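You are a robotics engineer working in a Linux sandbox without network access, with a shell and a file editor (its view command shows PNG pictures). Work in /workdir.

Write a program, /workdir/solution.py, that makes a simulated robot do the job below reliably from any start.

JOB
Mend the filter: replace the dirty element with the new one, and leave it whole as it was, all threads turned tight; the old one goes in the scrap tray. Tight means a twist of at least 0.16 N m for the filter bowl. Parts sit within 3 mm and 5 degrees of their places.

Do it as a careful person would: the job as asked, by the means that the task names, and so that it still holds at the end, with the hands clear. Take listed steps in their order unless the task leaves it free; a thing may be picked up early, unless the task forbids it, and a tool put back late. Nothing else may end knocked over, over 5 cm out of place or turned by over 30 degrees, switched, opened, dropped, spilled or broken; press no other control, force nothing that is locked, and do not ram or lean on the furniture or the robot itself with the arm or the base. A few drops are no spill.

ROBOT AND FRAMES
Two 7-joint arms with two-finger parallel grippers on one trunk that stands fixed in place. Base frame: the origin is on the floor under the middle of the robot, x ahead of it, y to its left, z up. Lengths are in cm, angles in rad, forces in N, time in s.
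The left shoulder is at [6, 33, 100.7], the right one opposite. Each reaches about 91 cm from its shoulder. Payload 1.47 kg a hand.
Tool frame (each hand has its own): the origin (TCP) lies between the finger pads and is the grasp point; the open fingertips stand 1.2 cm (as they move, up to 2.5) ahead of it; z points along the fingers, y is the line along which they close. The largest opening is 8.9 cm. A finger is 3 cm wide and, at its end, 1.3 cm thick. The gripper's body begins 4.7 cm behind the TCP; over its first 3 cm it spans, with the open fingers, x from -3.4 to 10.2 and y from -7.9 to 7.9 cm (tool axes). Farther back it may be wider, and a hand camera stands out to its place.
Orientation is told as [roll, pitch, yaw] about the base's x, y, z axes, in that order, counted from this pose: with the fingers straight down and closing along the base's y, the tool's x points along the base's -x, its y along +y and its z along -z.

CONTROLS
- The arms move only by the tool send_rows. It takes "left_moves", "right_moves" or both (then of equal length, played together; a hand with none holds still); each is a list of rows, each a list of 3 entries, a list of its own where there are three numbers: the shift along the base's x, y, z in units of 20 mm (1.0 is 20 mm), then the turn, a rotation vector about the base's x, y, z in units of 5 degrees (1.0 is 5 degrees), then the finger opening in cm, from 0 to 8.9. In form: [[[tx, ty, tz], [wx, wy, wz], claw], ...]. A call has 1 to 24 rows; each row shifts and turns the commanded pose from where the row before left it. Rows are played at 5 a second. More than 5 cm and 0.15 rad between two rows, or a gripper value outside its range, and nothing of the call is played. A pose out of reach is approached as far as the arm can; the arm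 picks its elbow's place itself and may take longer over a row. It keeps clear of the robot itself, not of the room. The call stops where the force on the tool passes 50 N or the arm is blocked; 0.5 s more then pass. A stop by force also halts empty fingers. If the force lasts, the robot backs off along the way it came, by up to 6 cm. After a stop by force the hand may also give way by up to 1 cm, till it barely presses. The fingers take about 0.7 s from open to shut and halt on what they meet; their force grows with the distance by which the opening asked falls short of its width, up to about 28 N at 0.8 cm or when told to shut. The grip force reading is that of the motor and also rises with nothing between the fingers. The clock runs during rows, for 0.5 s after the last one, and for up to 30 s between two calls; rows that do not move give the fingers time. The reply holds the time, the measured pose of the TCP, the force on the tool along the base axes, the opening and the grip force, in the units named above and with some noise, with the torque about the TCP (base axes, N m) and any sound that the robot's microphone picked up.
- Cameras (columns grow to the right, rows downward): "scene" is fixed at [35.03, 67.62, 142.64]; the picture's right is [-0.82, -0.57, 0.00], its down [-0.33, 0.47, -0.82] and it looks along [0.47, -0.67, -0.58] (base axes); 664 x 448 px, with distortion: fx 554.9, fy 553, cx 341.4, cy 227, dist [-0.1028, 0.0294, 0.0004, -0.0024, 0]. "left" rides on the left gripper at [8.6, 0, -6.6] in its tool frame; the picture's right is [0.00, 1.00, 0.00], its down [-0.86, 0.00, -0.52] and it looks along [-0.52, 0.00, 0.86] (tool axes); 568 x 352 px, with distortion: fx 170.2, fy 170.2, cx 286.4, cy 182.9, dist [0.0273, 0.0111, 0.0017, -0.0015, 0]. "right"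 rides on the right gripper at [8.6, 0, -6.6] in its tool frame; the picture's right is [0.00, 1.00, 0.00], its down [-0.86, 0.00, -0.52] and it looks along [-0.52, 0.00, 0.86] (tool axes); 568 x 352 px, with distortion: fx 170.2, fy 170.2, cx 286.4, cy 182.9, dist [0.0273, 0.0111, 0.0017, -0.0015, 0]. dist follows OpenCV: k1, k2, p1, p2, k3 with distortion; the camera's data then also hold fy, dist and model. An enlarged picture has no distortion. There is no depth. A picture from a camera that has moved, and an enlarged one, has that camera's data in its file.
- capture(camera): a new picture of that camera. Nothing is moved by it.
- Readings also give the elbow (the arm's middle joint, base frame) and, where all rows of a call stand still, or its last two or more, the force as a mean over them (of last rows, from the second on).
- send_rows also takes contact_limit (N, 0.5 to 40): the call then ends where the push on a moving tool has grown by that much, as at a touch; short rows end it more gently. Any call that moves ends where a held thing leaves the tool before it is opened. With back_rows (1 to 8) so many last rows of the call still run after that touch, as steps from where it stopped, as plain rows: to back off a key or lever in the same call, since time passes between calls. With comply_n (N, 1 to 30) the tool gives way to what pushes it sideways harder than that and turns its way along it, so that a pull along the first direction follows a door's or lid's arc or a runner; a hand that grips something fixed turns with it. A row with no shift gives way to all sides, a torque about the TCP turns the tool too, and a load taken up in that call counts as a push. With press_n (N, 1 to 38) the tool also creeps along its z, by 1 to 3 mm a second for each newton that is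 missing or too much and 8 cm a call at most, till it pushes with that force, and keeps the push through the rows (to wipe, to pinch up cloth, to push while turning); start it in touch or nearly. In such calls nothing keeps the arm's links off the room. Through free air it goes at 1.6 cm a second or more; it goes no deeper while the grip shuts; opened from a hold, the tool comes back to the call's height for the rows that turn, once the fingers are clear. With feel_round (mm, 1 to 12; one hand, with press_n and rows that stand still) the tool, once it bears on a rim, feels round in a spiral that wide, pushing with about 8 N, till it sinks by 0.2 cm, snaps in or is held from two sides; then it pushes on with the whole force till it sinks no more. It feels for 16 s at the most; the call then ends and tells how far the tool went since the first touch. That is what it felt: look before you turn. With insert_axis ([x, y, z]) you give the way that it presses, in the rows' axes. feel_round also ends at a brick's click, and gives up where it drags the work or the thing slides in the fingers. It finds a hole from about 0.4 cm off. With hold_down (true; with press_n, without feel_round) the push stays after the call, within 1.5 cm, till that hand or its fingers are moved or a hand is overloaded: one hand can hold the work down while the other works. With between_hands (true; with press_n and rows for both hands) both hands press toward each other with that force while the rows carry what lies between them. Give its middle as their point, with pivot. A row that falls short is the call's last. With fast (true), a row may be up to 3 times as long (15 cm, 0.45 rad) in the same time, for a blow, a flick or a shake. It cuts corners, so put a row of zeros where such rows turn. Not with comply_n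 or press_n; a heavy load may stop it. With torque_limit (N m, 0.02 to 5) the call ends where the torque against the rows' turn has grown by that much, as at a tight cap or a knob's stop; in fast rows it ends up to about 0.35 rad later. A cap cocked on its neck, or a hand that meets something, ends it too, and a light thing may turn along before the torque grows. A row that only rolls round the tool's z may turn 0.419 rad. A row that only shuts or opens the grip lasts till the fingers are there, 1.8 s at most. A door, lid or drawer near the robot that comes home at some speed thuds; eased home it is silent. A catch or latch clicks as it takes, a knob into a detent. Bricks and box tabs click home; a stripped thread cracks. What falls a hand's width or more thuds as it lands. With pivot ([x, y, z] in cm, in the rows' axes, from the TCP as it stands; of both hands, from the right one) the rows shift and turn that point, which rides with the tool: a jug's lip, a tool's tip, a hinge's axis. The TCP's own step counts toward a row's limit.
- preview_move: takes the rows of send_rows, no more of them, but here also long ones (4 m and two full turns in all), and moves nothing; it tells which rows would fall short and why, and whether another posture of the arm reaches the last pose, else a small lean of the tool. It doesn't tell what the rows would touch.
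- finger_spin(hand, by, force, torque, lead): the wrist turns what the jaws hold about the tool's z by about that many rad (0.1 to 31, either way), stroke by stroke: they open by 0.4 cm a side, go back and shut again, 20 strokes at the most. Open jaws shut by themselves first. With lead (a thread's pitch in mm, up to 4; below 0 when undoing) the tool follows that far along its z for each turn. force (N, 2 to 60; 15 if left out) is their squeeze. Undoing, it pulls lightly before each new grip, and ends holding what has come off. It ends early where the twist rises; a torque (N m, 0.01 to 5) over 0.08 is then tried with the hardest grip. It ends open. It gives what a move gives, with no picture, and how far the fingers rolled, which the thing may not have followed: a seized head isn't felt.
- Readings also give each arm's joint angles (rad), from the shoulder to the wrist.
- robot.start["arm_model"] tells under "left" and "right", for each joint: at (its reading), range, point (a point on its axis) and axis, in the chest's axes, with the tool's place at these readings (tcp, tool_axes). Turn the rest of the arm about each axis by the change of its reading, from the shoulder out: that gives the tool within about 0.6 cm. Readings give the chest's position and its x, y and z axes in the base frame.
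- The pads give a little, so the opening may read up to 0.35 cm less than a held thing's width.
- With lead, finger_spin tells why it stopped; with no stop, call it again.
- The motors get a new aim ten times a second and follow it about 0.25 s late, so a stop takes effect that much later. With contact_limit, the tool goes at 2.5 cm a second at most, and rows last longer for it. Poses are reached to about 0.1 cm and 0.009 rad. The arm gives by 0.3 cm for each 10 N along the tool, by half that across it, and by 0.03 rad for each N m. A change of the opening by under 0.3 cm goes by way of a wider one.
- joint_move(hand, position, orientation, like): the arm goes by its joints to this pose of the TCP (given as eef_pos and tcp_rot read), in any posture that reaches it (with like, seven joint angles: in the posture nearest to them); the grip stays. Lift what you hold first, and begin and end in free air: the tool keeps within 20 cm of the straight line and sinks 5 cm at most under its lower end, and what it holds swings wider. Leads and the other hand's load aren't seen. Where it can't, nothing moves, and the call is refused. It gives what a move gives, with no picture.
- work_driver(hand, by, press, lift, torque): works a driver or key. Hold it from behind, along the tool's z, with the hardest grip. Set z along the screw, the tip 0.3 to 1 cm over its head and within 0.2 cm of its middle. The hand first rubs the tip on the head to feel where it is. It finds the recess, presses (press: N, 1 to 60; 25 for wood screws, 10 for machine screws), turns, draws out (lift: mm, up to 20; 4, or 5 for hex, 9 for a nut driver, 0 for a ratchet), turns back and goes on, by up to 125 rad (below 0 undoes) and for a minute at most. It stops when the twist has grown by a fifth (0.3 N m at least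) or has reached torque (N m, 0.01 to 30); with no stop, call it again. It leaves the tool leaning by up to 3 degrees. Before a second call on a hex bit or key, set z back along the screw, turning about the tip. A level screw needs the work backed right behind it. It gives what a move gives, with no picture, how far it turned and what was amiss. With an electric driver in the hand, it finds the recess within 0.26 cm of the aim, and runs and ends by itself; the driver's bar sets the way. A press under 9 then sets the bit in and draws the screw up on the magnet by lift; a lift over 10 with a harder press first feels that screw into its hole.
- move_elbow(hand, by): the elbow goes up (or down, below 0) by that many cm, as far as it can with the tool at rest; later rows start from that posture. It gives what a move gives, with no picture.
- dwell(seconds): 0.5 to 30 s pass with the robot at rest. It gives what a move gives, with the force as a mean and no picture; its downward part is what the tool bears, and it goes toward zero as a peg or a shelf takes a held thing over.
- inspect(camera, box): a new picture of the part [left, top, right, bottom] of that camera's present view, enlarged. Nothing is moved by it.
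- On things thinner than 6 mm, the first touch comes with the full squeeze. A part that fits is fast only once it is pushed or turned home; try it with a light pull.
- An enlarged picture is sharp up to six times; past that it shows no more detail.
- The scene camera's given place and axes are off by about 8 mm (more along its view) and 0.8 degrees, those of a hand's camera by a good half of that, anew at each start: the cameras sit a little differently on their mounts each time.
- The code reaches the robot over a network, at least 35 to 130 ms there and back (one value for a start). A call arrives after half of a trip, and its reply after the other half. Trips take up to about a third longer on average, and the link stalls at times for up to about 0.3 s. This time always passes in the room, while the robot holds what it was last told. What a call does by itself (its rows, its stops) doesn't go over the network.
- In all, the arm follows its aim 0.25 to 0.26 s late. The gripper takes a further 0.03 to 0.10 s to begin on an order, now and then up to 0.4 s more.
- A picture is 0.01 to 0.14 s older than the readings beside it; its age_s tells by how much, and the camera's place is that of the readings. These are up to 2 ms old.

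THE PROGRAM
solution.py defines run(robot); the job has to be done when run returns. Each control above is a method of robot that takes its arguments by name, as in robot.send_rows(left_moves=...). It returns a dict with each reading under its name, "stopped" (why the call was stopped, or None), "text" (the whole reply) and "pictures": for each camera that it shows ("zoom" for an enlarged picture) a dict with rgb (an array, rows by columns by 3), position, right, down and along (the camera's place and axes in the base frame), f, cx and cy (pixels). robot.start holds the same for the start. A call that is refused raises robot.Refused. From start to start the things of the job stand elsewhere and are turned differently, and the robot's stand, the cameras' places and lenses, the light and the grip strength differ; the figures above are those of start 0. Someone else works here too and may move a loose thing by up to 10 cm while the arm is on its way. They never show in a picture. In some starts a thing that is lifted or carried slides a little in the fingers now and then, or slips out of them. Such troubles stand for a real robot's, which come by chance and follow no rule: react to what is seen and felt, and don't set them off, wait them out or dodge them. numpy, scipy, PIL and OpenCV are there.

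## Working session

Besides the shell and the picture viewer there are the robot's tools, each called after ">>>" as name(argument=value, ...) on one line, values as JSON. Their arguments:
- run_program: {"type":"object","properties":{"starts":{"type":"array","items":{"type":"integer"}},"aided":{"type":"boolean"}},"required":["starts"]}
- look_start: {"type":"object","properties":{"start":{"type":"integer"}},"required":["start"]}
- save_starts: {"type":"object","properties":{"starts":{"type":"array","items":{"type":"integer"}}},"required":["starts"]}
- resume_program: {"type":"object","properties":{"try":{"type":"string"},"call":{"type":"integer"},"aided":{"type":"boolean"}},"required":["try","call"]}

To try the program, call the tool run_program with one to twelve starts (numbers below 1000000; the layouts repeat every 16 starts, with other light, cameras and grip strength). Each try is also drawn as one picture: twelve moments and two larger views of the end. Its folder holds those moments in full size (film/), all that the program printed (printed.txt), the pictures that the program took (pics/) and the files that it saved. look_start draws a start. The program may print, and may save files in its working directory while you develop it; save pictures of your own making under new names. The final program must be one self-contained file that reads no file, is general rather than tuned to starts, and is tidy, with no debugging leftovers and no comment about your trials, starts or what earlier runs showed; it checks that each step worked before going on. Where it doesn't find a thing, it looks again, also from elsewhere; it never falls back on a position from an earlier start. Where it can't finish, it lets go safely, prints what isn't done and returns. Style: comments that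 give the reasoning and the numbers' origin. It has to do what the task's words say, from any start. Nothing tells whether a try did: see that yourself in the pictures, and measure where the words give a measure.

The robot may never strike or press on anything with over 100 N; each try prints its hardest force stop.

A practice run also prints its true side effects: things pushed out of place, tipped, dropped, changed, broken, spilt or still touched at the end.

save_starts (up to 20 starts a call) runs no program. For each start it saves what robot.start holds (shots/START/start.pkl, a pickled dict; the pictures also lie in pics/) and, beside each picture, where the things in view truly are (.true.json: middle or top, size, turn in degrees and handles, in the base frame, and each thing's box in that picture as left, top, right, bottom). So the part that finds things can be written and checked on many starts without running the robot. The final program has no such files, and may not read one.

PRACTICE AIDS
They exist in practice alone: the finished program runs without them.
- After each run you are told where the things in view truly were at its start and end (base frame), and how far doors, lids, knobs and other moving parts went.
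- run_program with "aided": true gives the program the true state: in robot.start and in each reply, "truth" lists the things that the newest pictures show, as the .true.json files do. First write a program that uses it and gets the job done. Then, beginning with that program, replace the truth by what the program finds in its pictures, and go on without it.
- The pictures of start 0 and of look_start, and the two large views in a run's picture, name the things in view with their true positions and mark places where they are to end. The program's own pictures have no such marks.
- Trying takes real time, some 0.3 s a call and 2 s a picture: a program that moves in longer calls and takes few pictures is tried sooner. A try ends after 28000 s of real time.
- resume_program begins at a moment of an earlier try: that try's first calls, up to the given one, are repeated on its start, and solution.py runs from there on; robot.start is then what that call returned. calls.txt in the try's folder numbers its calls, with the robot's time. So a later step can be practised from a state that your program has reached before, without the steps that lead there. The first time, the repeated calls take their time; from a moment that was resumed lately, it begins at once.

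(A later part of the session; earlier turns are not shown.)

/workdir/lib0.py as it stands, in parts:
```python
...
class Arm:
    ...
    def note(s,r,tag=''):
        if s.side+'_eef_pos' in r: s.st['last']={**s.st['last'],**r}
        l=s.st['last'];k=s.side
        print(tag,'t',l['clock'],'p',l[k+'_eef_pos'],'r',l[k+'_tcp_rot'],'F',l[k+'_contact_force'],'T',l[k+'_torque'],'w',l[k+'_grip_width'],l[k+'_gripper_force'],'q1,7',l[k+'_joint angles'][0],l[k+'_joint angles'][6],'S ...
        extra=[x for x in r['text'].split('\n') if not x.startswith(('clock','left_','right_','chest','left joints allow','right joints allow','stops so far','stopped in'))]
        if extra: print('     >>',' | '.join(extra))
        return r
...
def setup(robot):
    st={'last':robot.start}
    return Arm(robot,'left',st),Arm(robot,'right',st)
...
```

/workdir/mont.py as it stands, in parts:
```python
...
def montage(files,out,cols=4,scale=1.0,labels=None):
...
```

View /workdir/start0/pics/000_scene.png

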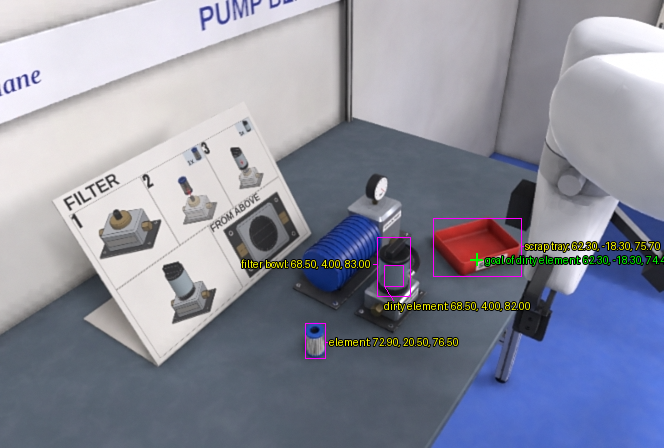

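```bash
cd /workdir && cat mont.py && cat > t2.py <<'E'
import pickle,numpy as np
from mont import montage
D=pickle.load(open('data/16.pkl','rb'))
ims=[];lab=[]
for d in D:
    ims.append(d['wide']['rgb'][:,:,::-1].copy());lab.append(d['tag'])
    z=d['zoom']
    print(d['tag'],d['wide'].get('age_s'),None if z is None else (z.get('age_s'),z['rgb'].shape,np.round(np.array(z['position'])-d['wide']['position'],3),np.round(np.array(z['along'])-d['wide']['along'],4)))
montage(ims,'v/a.png',3,1.0,lab)
print(D[0]['wide'].keys())
E
python3 t2.py; cat runs/013_start16/log.txt | cut -c1-220 | head -40
```

```text
import sys,cv2,numpy as np
def montage(files,out,cols=4,scale=1.0,labels=None):
    ims=[cv2.imread(f) if isinstance(f,str) else f for f in files]
    ims=[cv2.resize(i,None,fx=scale,fy=scale,interpolation=cv2.INTER_AREA if scale<1 else cv2.INTER_CUBIC) for i in ims]
    h=max(i.shape[0] for i in ims);w=max(i.shape[1] for i in ims)
    rows=(len(ims)+cols-1)//cols
    M=np.zeros((rows*h,cols*w,3),np.uint8)
    for k,i in enumerate(ims):
        r,c=divmod(k,cols);M[r*h:r*h+i.shape[0],c*w:c*w+i.shape[1]]=i
        t=labels[k] if labels else (files[k][-28:] if isinstance(files[k],str) else str(k))
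        cv2.putText(M,t,(c*w+3,r*h+14),0,0.45,(0,255,255),1)
    cv2.imwrite(out,M)
if __name__=='__main__':
    montage(sys.argv[4:],sys.argv[1],int(sys.argv[2]),float(sys.argv[3]))
survey0 0.047 None
survey1 0.03 None
cal0 0.039 (0.036, (351, 568, 3), array([-0.01, -0.01,  0.  ]), array([ 0.0001, -0.0002,  0.0001]))
cal1 0.049 (0.045, (351, 568, 3), array([-0.01,  0.03, -0.16]), array([-0.0007,  0.0004,  0.0004]))
cal2 0.028 (0.035, (351, 568, 3), array([-0.01, -0.02,  0.01]), array([-0.0001,  0.0004, -0.0001]))
cal3 0.051 (0.024, (351, 568, 3), array([ 0.01,  0.01, -0.01]), array([-0.001 , -0.0002,  0.    ]))
bowl_in_hand 0.054 (0.051, (351, 568, 3), array([0., 0., 0.]), array([0.0003, 0.0001, 0.    ]))
dirty 0.033 (0.03, (351, 568, 3), array([-0.01,  0.01,  0.  ]), array([0.0001, 0.    , 0.    ]))
over_tray 0.028 None
in_tray 0.023 (0.03, (351, 568, 3), array([0.02, 0.04, 0.02]), array([0.0002, 0.0005, 0.    ]))
element 0.036 (0.043, (351, 568, 3), array([0.01, 0.01, 0.03]), array([ 0.0006, -0.0001,  0.0004]))
el_in_hand 0.055 (0.028, (351, 568, 3), array([0.01, 0.01, 0.03]), array([0.0004, 0.0002, 0.0003]))
el_seated 0.033 (0.029, (351, 568, 3), array([0.  , 0.  , 0.02]), array([0.    , 0.0001, 0.    ]))
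bowl 0.034 (0.031, (351, 568, 3), array([-0.02,  0.  , -0.01]), array([ 0.    ,  0.    , -0.0001]))
dict_keys(['position', 'right', 'down', 'along', 'f', 'cx', 'cy', 'fy', 'dist', 'model', 'age_s', 'rgb'])
START {'element': [72.9, 20.5, 76.5], 'filter bowl': [68.5, 4.0, 83.0], 'dirty element': [68.5, 4.0, 82.0], 'filter scrap': [62.3, -18.3, 74.4], 'scrap tray': [62.3, -18.3, 75.7]}
jm t 1.8 p [56.98, 22.02, 106.01] r [-0.002, 0.001, 0.098] F [0.3, -0.1, 0.2] T [-0.01, 0.02, 0.02] w 8.86 0.1 q1,7 0.024 -2.812  
move t 3.7 p [57.07, 0.01, 105.85] r [0.004, 0.0, 0.004] F [-0.3, 1.1, -0.8] T [-0.02, 0.03, 0.02] w 8.86 0.0 q1,7 0.305 -2.454  
move t 5.4 p [63.5, 6.22, 95.07] r [-0.002, -0.002, -0.005] F [0.5, 0.3, 0.3] T [-0.06, 0.01, 0.01] w 8.86 0.1 q1,7 0.173 -2.587  
spin t 7.3 p [63.47, 5.95, 95.06] r [0.0, 0.0, 1.698] F [-0.2, -0.9, 0.4] T [-0.04, -0.02, 0.0] w 8.86 0.0 q1,7 0.358 -0.965  
move t 8.3 p [68.39, 4.2, 90.03] r [0.0, 0.0, 1.696] F [-0.2, -1.0, 1.2] T [0.0, 0.01, -0.01] w 8.86 0.1 q1,7 0.377 -0.977  
spin t 10.3 p [68.53, 4.08, 90.09] r [-0.003, -0.005, -2.881] F [-0.5, -0.6, 0.1] T [-0.05, 0.01, -0.01] w 8.86 0.0 q1,7 0.504 0.644  
spin t 12.2 p [68.47, 4.06, 90.1] r [0.0, 0.0, -1.281] F [-0.5, -0.7, 0.0] T [0.05, -0.03, -0.01] w 8.86 0.1 q1,7 0.618 2.171  
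spin t 15.9 p [68.42, 4.0, 90.09] r [-0.004, -0.003, -0.008] F [-0.1, -0.5, -0.8] T [-0.04, -0.01, -0.03] w 8.86 0.0 q1,7 0.243 -2.588  
move t 17.2 p [68.48, 4.0, 89.81] r [0.001, 0.002, 0.006] F [0.1, 0.6, 0.0] T [0.0, -0.01, -0.01] w 7.48 0.1 q1,7 0.251 -2.578  
move t 18.8 p [68.43, 4.12, 83.71] r [0.001, 0.002, 0.006] F [0.4, -0.1, -0.6] T [-0.03, 0.04, 0.01] w 7.48 0.0 q1,7 0.229 -2.56  
still t 20.4 p [68.4, 3.98, 83.74] r [0.002, 0.0, -0.003] F [-0.3, -0.1, 0.5] T [0.02, -0.01, 0.0] w 5.22 25.9 q1,7 0.23 -2.566  
spin t 24.7 p [68.47, 4.08, 83.9] r [0.004, 0.0, -1.277] F [-3.6, 1.3, 3.9] T [-0.02, 0.01, -0.03] w 5.22 25.6 q1,7 0.679 2.128  
still t 26.3 p [68.46, 4.09, 83.89] r [0.004, -0.002, -1.274] F [-0.6, -0.4, -0.1] T [-0.01, 0.03, 0.02] w 6.54 0.1 q1,7 0.679 2.131  
spin t 29.7 p [68.57, 4.02, 83.73] r [0.0, -0.002, -0.004] F [-0.1, -1.1, -0.2] T [0.02, 0.02, 0.04] w 6.54 0.2 q1,7 0.215 -2.555  
still t 31.1 p [68.58, 3.99, 83.78] r [0.0, -0.004, -0.002] F [-0.1, -0.6, 0.0] T [-0.01, -0.02, 0.01] w 5.19 26.1 q1,7 0.215 -2.553  
spin t 35.4 p [68.53, 3.93, 83.95] r [0.0, -0.002, -1.279] F [-0.5, -0.6, -1.8] T [0.0, -0.03, 0.01] w 5.19 25.6 q1,7 0.658 2.14  
still t 36.6 p [68.53, 4.0, 83.99] r [0.0, -0.002, -1.279] F [0.3, -0.2, -0.1] T [0.03, 0.0, 0.0] w 6.48 0.2 q1,7 0.658 2.138  
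spin t 40.2 p [68.5, 3.94, 83.87] r [0.003, 0.002, 0.0] F [0.6, -0.7, 0.1] T [-0.03, 0.01, 0.0] w 6.48 0.0 q1,7 0.223 -2.555  
still t 41.6 p [68.52, 3.99, 83.9] r [0.005, 0.002, 0.002] F [0.6, -0.4, -0.1] T [-0.02, -0.01, 0.0] w 5.19 25.8 q1,7 0.223 -2.555  
spin t 45.8 p [68.49, 4.0, 84.04] r [0.004, -0.001, -1.274] F [-4.6, 1.2, 0.5] T [0.06, -0.06, -0.05] w 5.19 26.2 q1,7 0.67 2.136  
still t 47.5 p [68.49, 4.0, 84.04] r [0.003, -0.003, -1.279] F [-0.3, 0.0, -0.7] T [0.0, 0.03, -0.03] w 6.48 0.0 q1,7 0.67 2.133  
spin t 50.9 p [68.51, 4.03, 84.09] r [0.0, 0.0, 0.002] F [0.5, 0.0, -0.3] T [-0.02, -0.04, 0.01] w 6.48 0.0 q1,7 0.211 -2.548  
still t 52.5 p [68.53, 4.0, 84.07] r [0.0, 0.0, 0.002] F [-0.6, -0.5, 0.0] T [0.04, 0.01, 0.02] w 5.17 26.2 q1,7 0.211 -2.548  
spin t 56.7 p [68.52, 4.01, 84.29] r [0.002, -0.003, -1.272] F [-1.0, -0.7, -0.4] T [-0.06, 0.03, 0.0] w 5.17 26.0 q1,7 0.654 2.149  
move t 58.6 p [68.5, 4.12, 87.27] r [0.002, -0.004, -1.276] F [-0.5, 0.0, -1.0] T [0.02, 0.0, 0.03] w 5.17 25.6 q1,7 0.648 2.152  
REL lift1 filter bowl [0.08 0.02 0.57] tilt 0 w 5.17 at [68.5, 4.2, 86.7]
move t 59.9 p [68.1, 4.15, 90.28] r [0.076, -0.066, -1.286] F [1.0, -0.7, -0.5] T [-0.02, 0.01, 0.03] w 5.17 25.8 q1,7 0.71 2.128  
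REL lift2 filter bowl [ 0.09 -0.03  0.57] tilt 6 w 5.17 at [68.1, 4.2, 89.7]
move t 61.3 p [56.99, 2.79, 90.18] r [-0.001, 0.004, -1.283] F [-0.1, 0.1, -0.6] T [0.01, 0.01, 0.0] w 5.17 25.8 q1,7 0.942 2.222  
REL over filter bowl [0.   0.01 0.58] tilt 0 w 5.17 at [57.0, 2.8, 89.6]
move t 62.8 p [57.16, 3.13, 79.94] r [0.0, 0.004, -1.285] F [0.2, -0.4, -1.2] T [0.0, 0.01, 0.01] w 5.17 26.0 q1,7 0.902 2.168  
REL down filter bowl [0.05 0.06 0.64] tilt 0 w 5.17 at [57.2, 3.2, 79.3]
move t 64.2 p [56.94, 3.04, 79.09] r [-0.001, 0.004, -1.283] F [-0.1, 0.1, 1.5] T [0.0, -0.03, 0.01] w 5.17 26.2 q1,7 0.902 2.168 STOP stopped in row 4 (left hand): the force on the tool changed by as much as was asked; 
REL set filter bowl [ 0.07 -0.02  0.59] tilt 0 w 5.17 at [56.9, 3.1, 78.5]
still t 65.4 p [56.94, 3.04, 79.09] r [-0.001, 0.004, -1.283] F [-0.7, 0.6, 0.2] T [-0.02, 0.04, 0.0] w 7.48 0.1 q1,7 0.902 2.168  
move t 67.0 p [57.14, 3.08, 91.92] r [0.0, 0.004, -1.285] F [0.9, -0.1, 0.0] T [-0.03, -0.02, 0.03] w 7.48 0.0 q1,7 0.927 2.229  
spin t 70.2 p [57.0, 3.04, 91.87] r [0.0, 0.0, 0.298] F [0.2, 0.0, -0.3] T [0.03, -0.01, -0.01] w 7.48 0.2 q1,7 0.318 -2.231  
move t 72.4 p [55.01, 30.29, 100.06] r [-0.002, 0.0, 0.298] F [0.7, -0.7, -0.3] T [0.01, 0.06, -0.01] w 7.48 0.1 q1,7 -0.052 -2.786  
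NOW {'element': [72.9, 20.5, 76.5], 'filter bowl': [56.9, 3.1, 78.5], 'dirty element': [68.5, 4.0, 82.0], 'filter scrap': [62.3, -18.3, 74.4], 'scrap tray': [62.3, -18.3, 75.7], 'leaflet': [101.5, 17.1, 87.3]}
```

View /workdir/v/a.png

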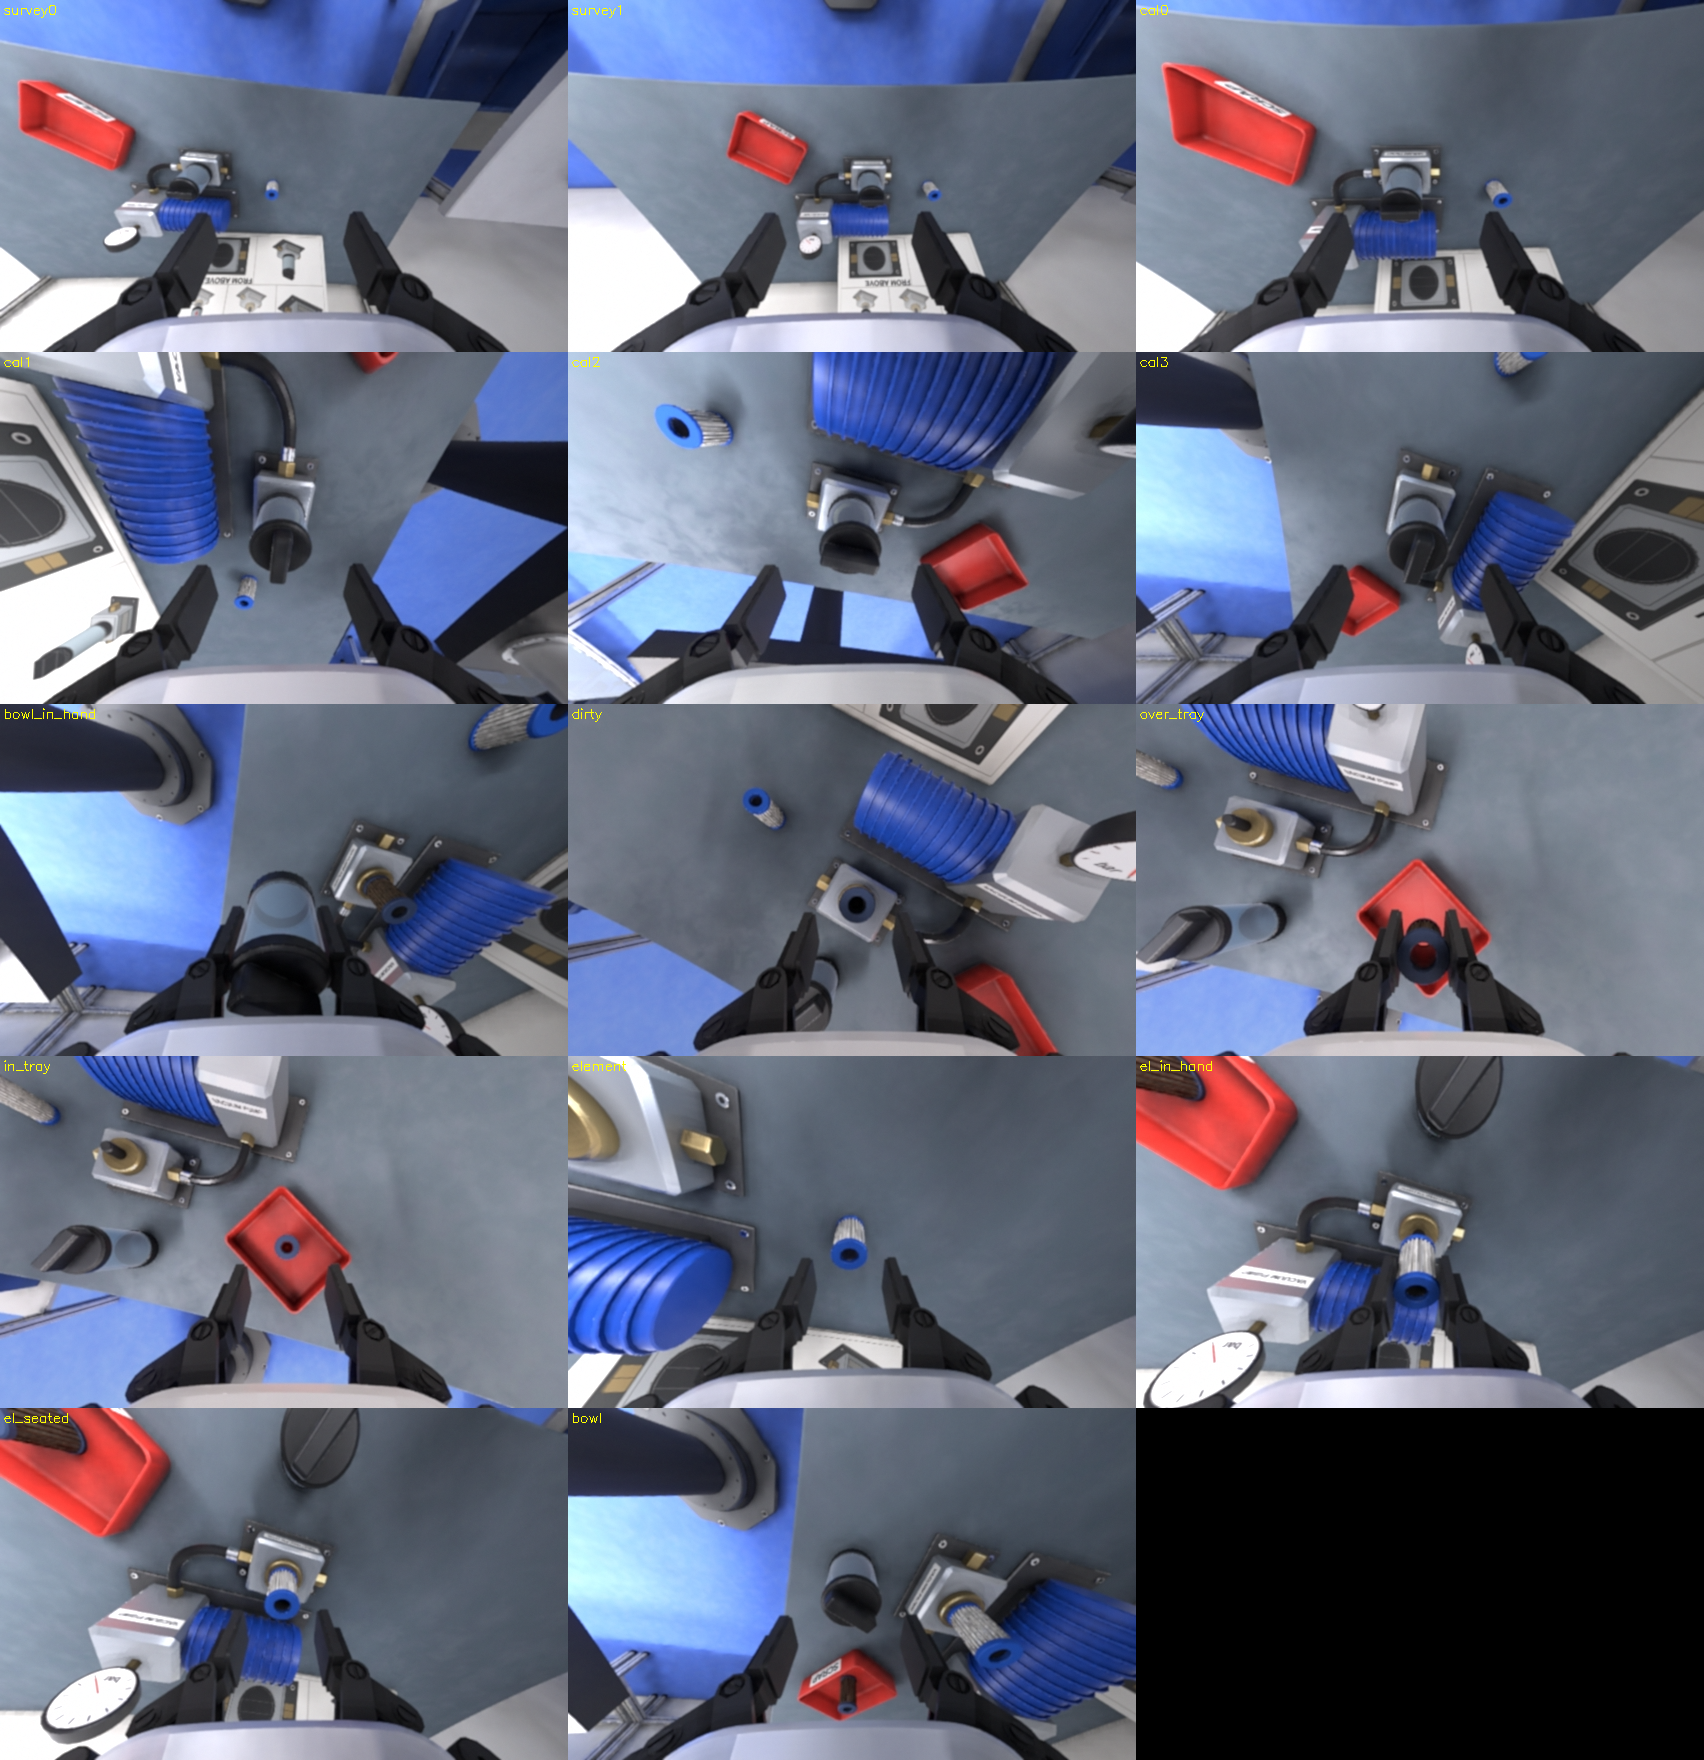

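```bash
cd /workdir && cat > t2.py <<'E'
import pickle,numpy as np,glob,json
np.set_printoptions(precision=2,suppress=True,linewidth=160)
s=pickle.load(open('shots/0/start.pkl','rb'))
for k in('left','right'):
    m=s['arm_model'][k];print(k,{a:np.array(m[a]).round(2).tolist() for a in('range','point')})
print(s.keys())
for i in range(16):
    s=pickle.load(open(f'shots/{i}/start.pkl','rb'))
    T={}
    for f in glob.glob(f'shots/{i}/**/*.true.json',recursive=True):
        j=json.load(open(f));j=j['things'] if isinstance(j,dict) else j
        for t in j:T[t['name']]=t
    print(i,s['chest position'],s['left_eef_pos'],s['right_eef_pos'],s['left_tcp_rot'],[(n[:4],T[n]['centre'][:2],T[n].get('yaw')) for n in('filter bowl','element','scrap tray','leaflet') if n in T])
print(T.get('leaflet'))
for f in sorted(glob.glob('data/*.pkl')):
    D=pickle.load(open(f,'rb'))
    print(f,[(d['tag'],d['truth']['filter bowl']['centre'],d['truth']['filter bowl']['yaw']) for d in D if d['tag'] in('el_seated','bowl')])
E
python3 t2.py
```

```text
left {'range': [[-3.05, 3.05], [-2.02, 2.06], [-3.05, 3.05], [-0.05, 3.16], [-3.05, 3.05], [-1.66, 3.11], [-3.05, 3.05]], 'point': [[6.0, 33.0, 0.0], [6.0, 33.0, 0.0], [3.76, 50.82, 23.15], [8.03, 48.62, 25.26], [35.49, 26.87, 27.73], [35.49, 26.87, 27.73], [40.94, 21.57, 18.03]]}
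right {'range': [[-3.05, 3.05], [-2.02, 2.06], [-3.05, 3.05], [-0.05, 3.16], [-3.05, 3.05], [-1.66, 3.11], [-3.05, 3.05]], 'point': [[6.0, -33.0, 0.0], [6.0, -33.0, 0.0], [-0.08, -42.43, 27.07], [3.86, -39.52, 28.96], [31.21, -17.7, 31.9], [31.21, -17.7, 31.9], [37.02, -12.79, 22.2]]}
dict_keys(['stopped', 'text', 'clock', 'left_eef_pos', 'left_tcp_rot', 'left_contact_force', 'left_torque', 'left_grip_width', 'left_gripper_force', 'left_joint angles', 'left_elbow', 'right_eef_pos', 'right_tcp_rot', 'right_contact_force', 'right_torque', 'right_grip_width', 'right_gripper_force', 'right_joint angles', 'right_elbow', 'chest position', 'chest axes', 'pictures', 'arm_model'])
0 [0.02, -0.01, 100.71] [40.95, 21.56, 103.75] [37.02, -12.79, 107.91] [0.0, -0.002, 0.0] [('filt', [68.5, 4.0], -90.0), ('elem', [72.9, 20.5], 51.0), ('scra', [62.3, -18.3], -122.0)]
1 [-0.02, 0.01, 100.71] [40.59, 22.19, 112.05] [50.17, -7.82, 109.52] [0.0, 0.0, 0.0] [('filt', [68.5, 14.0], -90.0), ('elem', [69.8, 25.3], -150.0), ('scra', [61.0, -12.1], -73.0)]
2 [0.01, 0.01, 100.69] [41.81, 19.86, 106.64] [36.82, -13.33, 109.88] [0.0, 0.0, 0.0] [('filt', [68.5, 4.0], -90.0), ('elem', [55.7, 18.1], 82.0), ('scra', [60.8, -19.1], -61.0)]
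3 [-0.01, -0.01, 100.69] [40.17, 22.96, 103.9] [42.76, -17.69, 105.66] [0.0, 0.0, 0.0] [('filt', [68.5, 9.0], -90.0), ('elem', [74.7, 17.4], -155.0), ('scra', [67.0, -20.7], -95.0)]
4 [0.01, 0.01, 100.7] [29.85, 65.16, 105.8] [50.27, -9.84, 102.94] [-0.002, 0.0, 0.0] [('filt', [68.5, 14.0], -90.0), ('elem', [70.4, 29.2], -156.0), ('scra', [63.1, -8.5], -81.0)]
5 [0.0, -0.0, 100.71] [43.16, 16.74, 104.23] [42.63, -18.07, 104.32] [0.0, 0.0, 0.0] [('filt', [68.5, 4.0], -90.0), ('elem', [73.5, 13.4], -32.0), ('scra', [61.1, -13.6], -110.0)]
6 [0.01, -0.0, 100.69] [41.61, 20.3, 106.04] [36.9, -13.11, 108.37] [0.0, 0.0, 0.0] [('filt', [68.5, 4.0], -90.0), ('elem', [70.6, 14.0], 18.0), ('scra', [61.9, -14.6], -113.0)]
7 [0.01, 0.0, 100.69] [33.69, 61.93, 109.5] [44.26, -13.57, 105.71] [0.0, 0.0, 0.0] [('filt', [68.5, 4.0], -90.0), ('elem', [65.1, 32.1], 103.0), ('scra', [72.0, -24.4], -64.0)]
8 [-0.0, 0.0, 100.7] [42.46, 18.41, 104.12] [38.22, -8.53, 105.67] [0.0, 0.0, 0.0] [('filt', [68.5, 9.0], -90.0), ('elem', [59.4, 19.7], -43.0), ('scra', [67.2, -14.3], -60.0)]
9 [-0.0, 0.01, 100.71] [44.07, 24.96, 102.25] [42.81, -17.64, 105.37] [0.0, 0.0, 0.0] [('filt', [68.5, 4.0], -90.0), ('elem', [77.0, 27.3], -43.0), ('scra', [61.8, -16.1], -93.0)]
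10 [-0.01, -0.01, 100.69] [40.31, 22.74, 107.57] [45.68, -7.3, 103.79] [0.0, 0.0, 0.0] [('filt', [68.5, 14.0], -90.0), ('elem', [76.3, 25.6], 71.0), ('scra', [67.9, -13.8], -107.0)]
11 [-0.02, -0.01, 100.69] [35.38, 16.78, 110.92] [36.69, -13.72, 109.19] [0.0, 0.0, 0.0] [('filt', [68.5, -1.0], -90.0), ('elem', [62.3, 10.6], -168.0)]
12 [-0.0, 0.01, 100.71] [36.78, 28.11, 111.27] [38.48, -7.23, 110.04] [0.0, 0.0, 0.0] [('filt', [68.5, 14.0], -90.0), ('elem', [59.3, 27.4], 110.0)]
13 [-0.01, 0.0, 100.72] [56.28, 32.74, 102.93] [43.66, -15.45, 105.09] [0.0, 0.0, 0.002] [('filt', [68.5, 9.0], -90.0), ('elem', [56.5, 19.2], -44.0), ('scra', [69.1, -21.9], -89.0), ('leaf', [93.8, 35.4], -109.0)]
14 [-0.01, 0.0, 100.69] [36.56, 14.06, 112.98] [36.61, -13.86, 110.89] [0.0, 0.0, 0.0] [('filt', [68.5, 4.0], -90.0), ('elem', [65.1, 22.5], -65.0)]
15 [0.0, 0.01, 100.7] [41.92, 19.66, 106.22] [41.16, -21.19, 105.0] [0.0, 0.0, 0.0] [('filt', [68.5, -1.0], -90.0), ('elem', [69.7, 20.8], -23.0), ('scra', [60.6, -24.3], -120.0)]
None
data/16.pkl [('el_seated', [56.9, 3.1, 78.5], -22.0), ('bowl', [56.9, 3.1, 78.5], -22.0)]
data/17.pkl [('el_seated', [57.2, 13.0, 78.5], -23.0), ('bowl', [57.2, 13.0, 78.5], -23.0)]
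data/18.pkl [('el_seated', [57.0, 3.0, 78.5], -24.0), ('bowl', [57.0, 3.0, 78.5], -24.0)]
data/19.pkl [('el_seated', [57.0, 7.9, 78.5], -24.0), ('bowl', [57.0, 7.9, 78.5], -24.0)]
data/20.pkl [('el_seated', [57.0, 13.0, 78.5], -23.0), ('bowl', [57.0, 13.0, 78.5], -23.0)]
data/21.pkl [('el_seated', [57.1, 3.1, 78.5], -23.0), ('bowl', [57.1, 3.1, 78.5], -23.0)]
data/22.pkl [('el_seated', [57.1, 3.0, 78.5], -25.0), ('bowl', [57.1, 3.0, 78.5], -25.0)]
data/23.pkl []
data/24.pkl [('el_seated', [57.0, 7.9, 78.5], -23.0), ('bowl', [57.0, 7.9, 78.5], -23.0)]
data/25.pkl [('el_seated', [56.9, 3.0, 78.5], -23.0), ('bowl', [56.9, 3.0, 78.5], -23.0)]
data/26.pkl [('el_seated', [57.2, 13.0, 78.5], -19.0), ('bowl', [57.2, 13.0, 78.5], -19.0)]
data/27.pkl [('el_seated', [56.7, -1.9, 78.5], -25.0), ('bowl', [56.7, -1.9, 78.5], -25.0)]
```

```bash
cd /workdir && cat > t2.py <<'E'
import pickle,numpy as np,glob,json
for f in sorted(glob.glob('data/*.pkl')):
    D=pickle.load(open(f,'rb'))
    print(f,[(d['tag'],d['truth']['element']['centre'],d['truth']['element']['yaw']) for d in D if d['tag'] in('survey0','element')],[(d['truth']['scrap tray']['centre'][:2]) for d in D if d['tag'] in('survey0','in_tray')])
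    print('    ',D[-1]['truth'].get('leaflet'))
E
python3 t2.py; grep -h -E "MOVED|SLID|LOST" runs/01[23]*/printed.txt; ls runs/013_start23; cat runs/013_start23/printed.txt
```

```text
data/16.pkl [('survey0', [72.9, 20.5, 76.5], 51.0), ('element', [72.9, 20.5, 76.5], 51.0)] [[62.3, -18.3], [62.4, -18.3]]
     {'name': 'leaflet', 'centre': [101.5, 17.1, 87.3], 'size': [42.0, 19.3, 26.5], 'yaw': -88.0, 'tilt': 0, 'foot_top_z': [74.0, 100.5]}
data/17.pkl [('survey0', [69.8, 25.3, 76.5], -150.0), ('element', [63.0, 25.9, 76.5], -157.0), ('element', [62.1, 26.0, 76.5], -157.0), ('element', [62.1, 26.0, 76.5], -157.0)] [[61.0, -12.1], [61.1, -12.1]]
     {'name': 'leaflet', 'centre': [98.3, 42.4, 87.3], 'size': [42.0, 19.3, 26.5], 'yaw': -80.0, 'tilt': 0, 'foot_top_z': [74.0, 100.5]}
SLID element feel [-0.  -0.  -0.1] 2 [68.6, 3.9, 82.1] 3.11 stopped in row 4 (left hand): it sank and bears again, or is held from two sides; the commanded pose is now the measured one
MOVED element [69.8 25.3  0. ] [63.  25.9 76.5] hand [69.74 25.17 83.07]
MOVED element [63.  25.9  0. ] [62.1 26.  76.5] hand [62.87 25.74 83.  ]
SLID element feel [ 0.  0. -0.] 2 [68.5, 14.1, 82.0] 3.06 stopped in row 4 (left hand): it sank and bears again, or is held from two sides; the commanded pose is now the measured one
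MOVED element [73.5 13.4  0. ] [71.7 18.4 76.5] hand [73.44 13.52 82.9 ]
SLID element feel [-0.   0.   0.1] 0 [68.5, 4.1, 82.0] 2.99 stopped in row 4 (left hand): it sank and bears again, or is held from two sides; the commanded pose is now the measured one
SLID filter bowl down [-0.  -0.1  0.4] 0 [57.0, 3.1, 79.1] 5.2 None
MOVED element [59.4 19.7  0. ] [65.8 21.6 76.5] hand [59.3  19.79 82.98]
MOVED element [65.8 21.6  0. ] [68.  22.3 76.5] hand [65.87 21.73 82.83]
SLID filter bowl down [-0.2 -0.   0.9] 0 [57.1, 13.0, 78.5] 5.13 None
calls.txt
data.pkl
film
film.png
log.txt
pics
printed.txt
solution.py
SLID filter bowl down [-0.  -0.1  0.4] 0 [57.0, 3.1, 79.1] 5.2 None
FAIL RuntimeError('stopped')Traceback (most recent call last):
  File "/workdir/t2.py", line 4, in <module>
    print(f,[(d['tag'],d['truth']['element']['centre'],d['truth']['element']['yaw']) for d in D if d['tag'] in('survey0','element')],[(d['truth']['scrap tray']['centre'][:2]) for d in D if d['tag'] in('survey0','in_tray')])
                                                                                                                                       ~~~~~~~~~~^^^^^^^^^^^^^^
KeyError: 'scrap tray'
```

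```bash
cd /workdir && cat > e11.py <<'E'
def run(robot):
    L,Rr=setup(robot)
    L.note(robot.joint_move(hand='left',position=[62,8,96],orientation=[0,0,0.1],like=[0.3,0.4,0,1.2,0,1.4,-2.7]),'jm')
    cmd=np.array([62,8,96.])
    def show(tag,r): print(tag,r['clock'],np.round(np.array(r['left_eef_pos'])-cmd,2),r['left_tcp_rot'])
    for i in range(3): show('  dwell',robot.dwell(seconds=.5))
    for d,n,ease in [([5,-2,-5],2,0),([-5,2,5],2,0),([5,-2,-5],6,1),([-5,2,5],6,1),([0,0,-1],1,0),([.1,0,0],1,0),([.1,0,0],1,0),([0,.1,0],1,0),([0,.1,0],1,0),([-10,10,0],5,1),([10,-10,0],5,1)]:
        d=np.array(d,float);s=np.linspace(0,1,n+1)
        if ease: s=(1-np.cos(np.pi*s))/2
        cmd=cmd+d
        show('move %s %d'%(d,n),robot.send_rows(left_moves=[[list(d*k/2),[0,0,0],8.9] for k in np.diff(s)]))
        for i in range(3): show('  dwell',robot.dwell(seconds=.5))
E
cat lib0.py e11.py > solution.py
```

```text
(no output)
```

>>> run_program(starts=[0], aided=true)

```text
start 0: the program ran to its end; ended at 56 s after 48 calls; force stops 0; side effects: none; picture: runs/014_start0/film.png
truly, at the start (base frame, cm): element middle [72.9, 20.5, 76.5], turned 51.0 degrees; filter bowl middle [68.5, 4.0, 83.0], turned -90.0 degrees; dirty element middle [68.5, 4.0, 82.0], turned -90.0 degrees; filter scrap top [62.3, -18.3, 74.4], turned -122.0 degrees; scrap tray middle [62.3, -18.3, 75.7], turned -122.0 degrees
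truly, at the end (base frame, cm): element middle [72.9, 20.5, 76.5], turned 51.0 degrees; filter bowl middle [68.5, 4.0, 83.0], turned -90.0 degrees; dirty element middle [68.5, 4.0, 82.0], turned -90.0 degrees; filter scrap top [62.3, -18.3, 74.4], turned -122.0 degrees; scrap tray middle [62.3, -18.3, 75.7], turned -122.0 degrees; leaflet middle [101.5, 17.1, 87.3], turned -88.0 degrees
] [0.0, 0.0, 0.097]
  dwell 5.1 [ 0.02 -0.01  0.11] [0.0, 0.0, 0.097]
  dwell 6.2 [ 0.02 -0.01  0.11] [0.0, 0.0, 0.097]
move [ 5. -2. -5.] 2 7.3 [-0.01  0.16 -0.04] [0.002, 0.002, 0.097]
  dwell 8.4 [-0.02  0.17 -0.01] [0.0, 0.0, 0.097]
  dwell 9.5 [-0.02  0.17 -0.01] [0.0, 0.0, 0.097]
  dwell 10.5 [-0.02  0.17 -0.01] [0.0, 0.0, 0.097]
move [-5.  2.  5.] 2 12.3 [ 0.    0.05 -0.1 ] [0.0, 0.0, 0.097]
  dwell 13.3 [ 0.01  0.05 -0.07] [0.0, 0.0, 0.097]
  dwell 14.4 [ 0.01  0.05 -0.07] [0.0, 0.0, 0.097]
  dwell 15.5 [ 0.01  0.05 -0.07] [0.0, 0.0, 0.097]
move [ 5. -2. -5.] 6 17.2 [ 0.   -0.05  0.  ] [0.0, 0.0, 0.097]
  dwell 18.3 [ 0.   -0.05 -0.1 ] [0.0, 0.0, 0.097]
  dwell 19.4 [ 0.   -0.05 -0.1 ] [0.0, 0.0, 0.097]
  dwell 20.5 [ 0.   -0.05 -0.1 ] [0.0, 0.0, 0.097]
move [-5.  2.  5.] 6 22.2 [ 0.09  0.07 -0.09] [0.0, 0.0, 0.097]
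  dwell 23.3 [ 0.12  0.06 -0.09] [0.0, 0.0, 0.097]
  dwell 24.4 [ 0.12  0.06 -0.09] [0.0, 0.0, 0.097]
  dwell 25.4 [ 0.12  0.06 -0.09] [0.0, 0.0, 0.097]
move [ 0.  0. -1.] 1 26.2 [ 0.1   0.04 -0.08] [0.0, 0.0, 0.097]
  dwell 27.3 [ 0.1   0.04 -0.1 ] [0.0, 0.0, 0.097]
  dwell 28.4 [ 0.1   0.04 -0.1 ] [0.0, 0.0, 0.097]
  dwell 29.4 [ 0.1   0.04 -0.09] [0.0, 0.0, 0.097]
move [0.1 0.  0. ] 1 30.2 [ 0.01  0.04 -0.1 ] [0.0, 0.0, 0.097]
  dwell 31.3 [ 0.    0.04 -0.1 ] [0.0, 0.0, 0.097]
  dwell 32.3 [ 0.    0.04 -0.09] [0.0, 0.0, 0.097]
  dwell 33.4 [ 0.    0.04 -0.1 ] [0.0, 0.0, 0.097]
move [0.1 0.  0. ] 1 34.2 [ 0.    0.   -0.05] [0.002, 0.002, 0.097]
  dwell 35.2 [ 0.    0.   -0.01] [0.0, 0.0, 0.097]
  dwell 36.3 [ 0.    0.   -0.02] [0.0, 0.0, 0.097]
  dwell 37.4 [ 0.    0.   -0.02] [0.0, 0.0, 0.097]
move [0.  0.1 0. ] 1 38.2 [ 0.   -0.1  -0.02] [0.0, 0.0, 0.097]
  dwell 39.2 [ 0.   -0.1  -0.02] [0.0, 0.0, 0.097]
  dwell 40.3 [ 0.   -0.1  -0.02] [0.0, 0.0, 0.097]
  dwell 41.4 [ 0.   -0.1  -0.02] [0.0, 0.0, 0.097]
move [0.  0.1 0. ] 1 42.1 [-0.04  0.03 -0.01] [0.0, 0.0, 0.097]
  dwell 43.2 [-0.03  0.02  0.01] [0.0, 0.0, 0.097]
  dwell 44.3 [-0.04  0.02  0.  ] [0.0, 0.0, 0.097]
  dwell 45.4 [-0.04  0.02  0.  ] [0.0, 0.0, 0.097]
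move [-10.  10.   0.] 5 46.9 [0.04 0.1  0.14] [-0.002, -0.002, 0.099]
  dwell 48.0 [0.08 0.05 0.11] [0.0, 0.0, 0.098]
  dwell 49.1 [0.08 0.05 0.11] [0.0, 0.0, 0.098]
  dwell 50.1 [0.08 0.05 0.11] [0.0, 0.0, 0.098]
move [ 10. -10.   0.] 5 52.5 [0.05 0.09 0.06] [0.0, 0.0, 0.098]
  dwell 53.5 [0.04 0.09 0.04] [0.0, 0.0, 0.098]
  dwell 54.6 [0.04 0.09 0.04] [0.0, 0.0, 0.098]
  dwell 55.8 [0.04 0.09 0.05] [0.0, 0.0, 0.098]
```

```bash
cd /workdir && ls runs/013_start21/film runs/013_start21 | head -40
```

```text
runs/013_start21:
calls.txt
data.pkl
film
film.png
log.txt
pics
printed.txt
solution.py

runs/013_start21/film:
00_0s.png
01_12s.png
02_26s.png
03_38s.png
04_53s.png
05_65s.png
06_77s.png
07_89s.png
08_103s.png
09_116s.png
10_130s.png
11_140s.png
```

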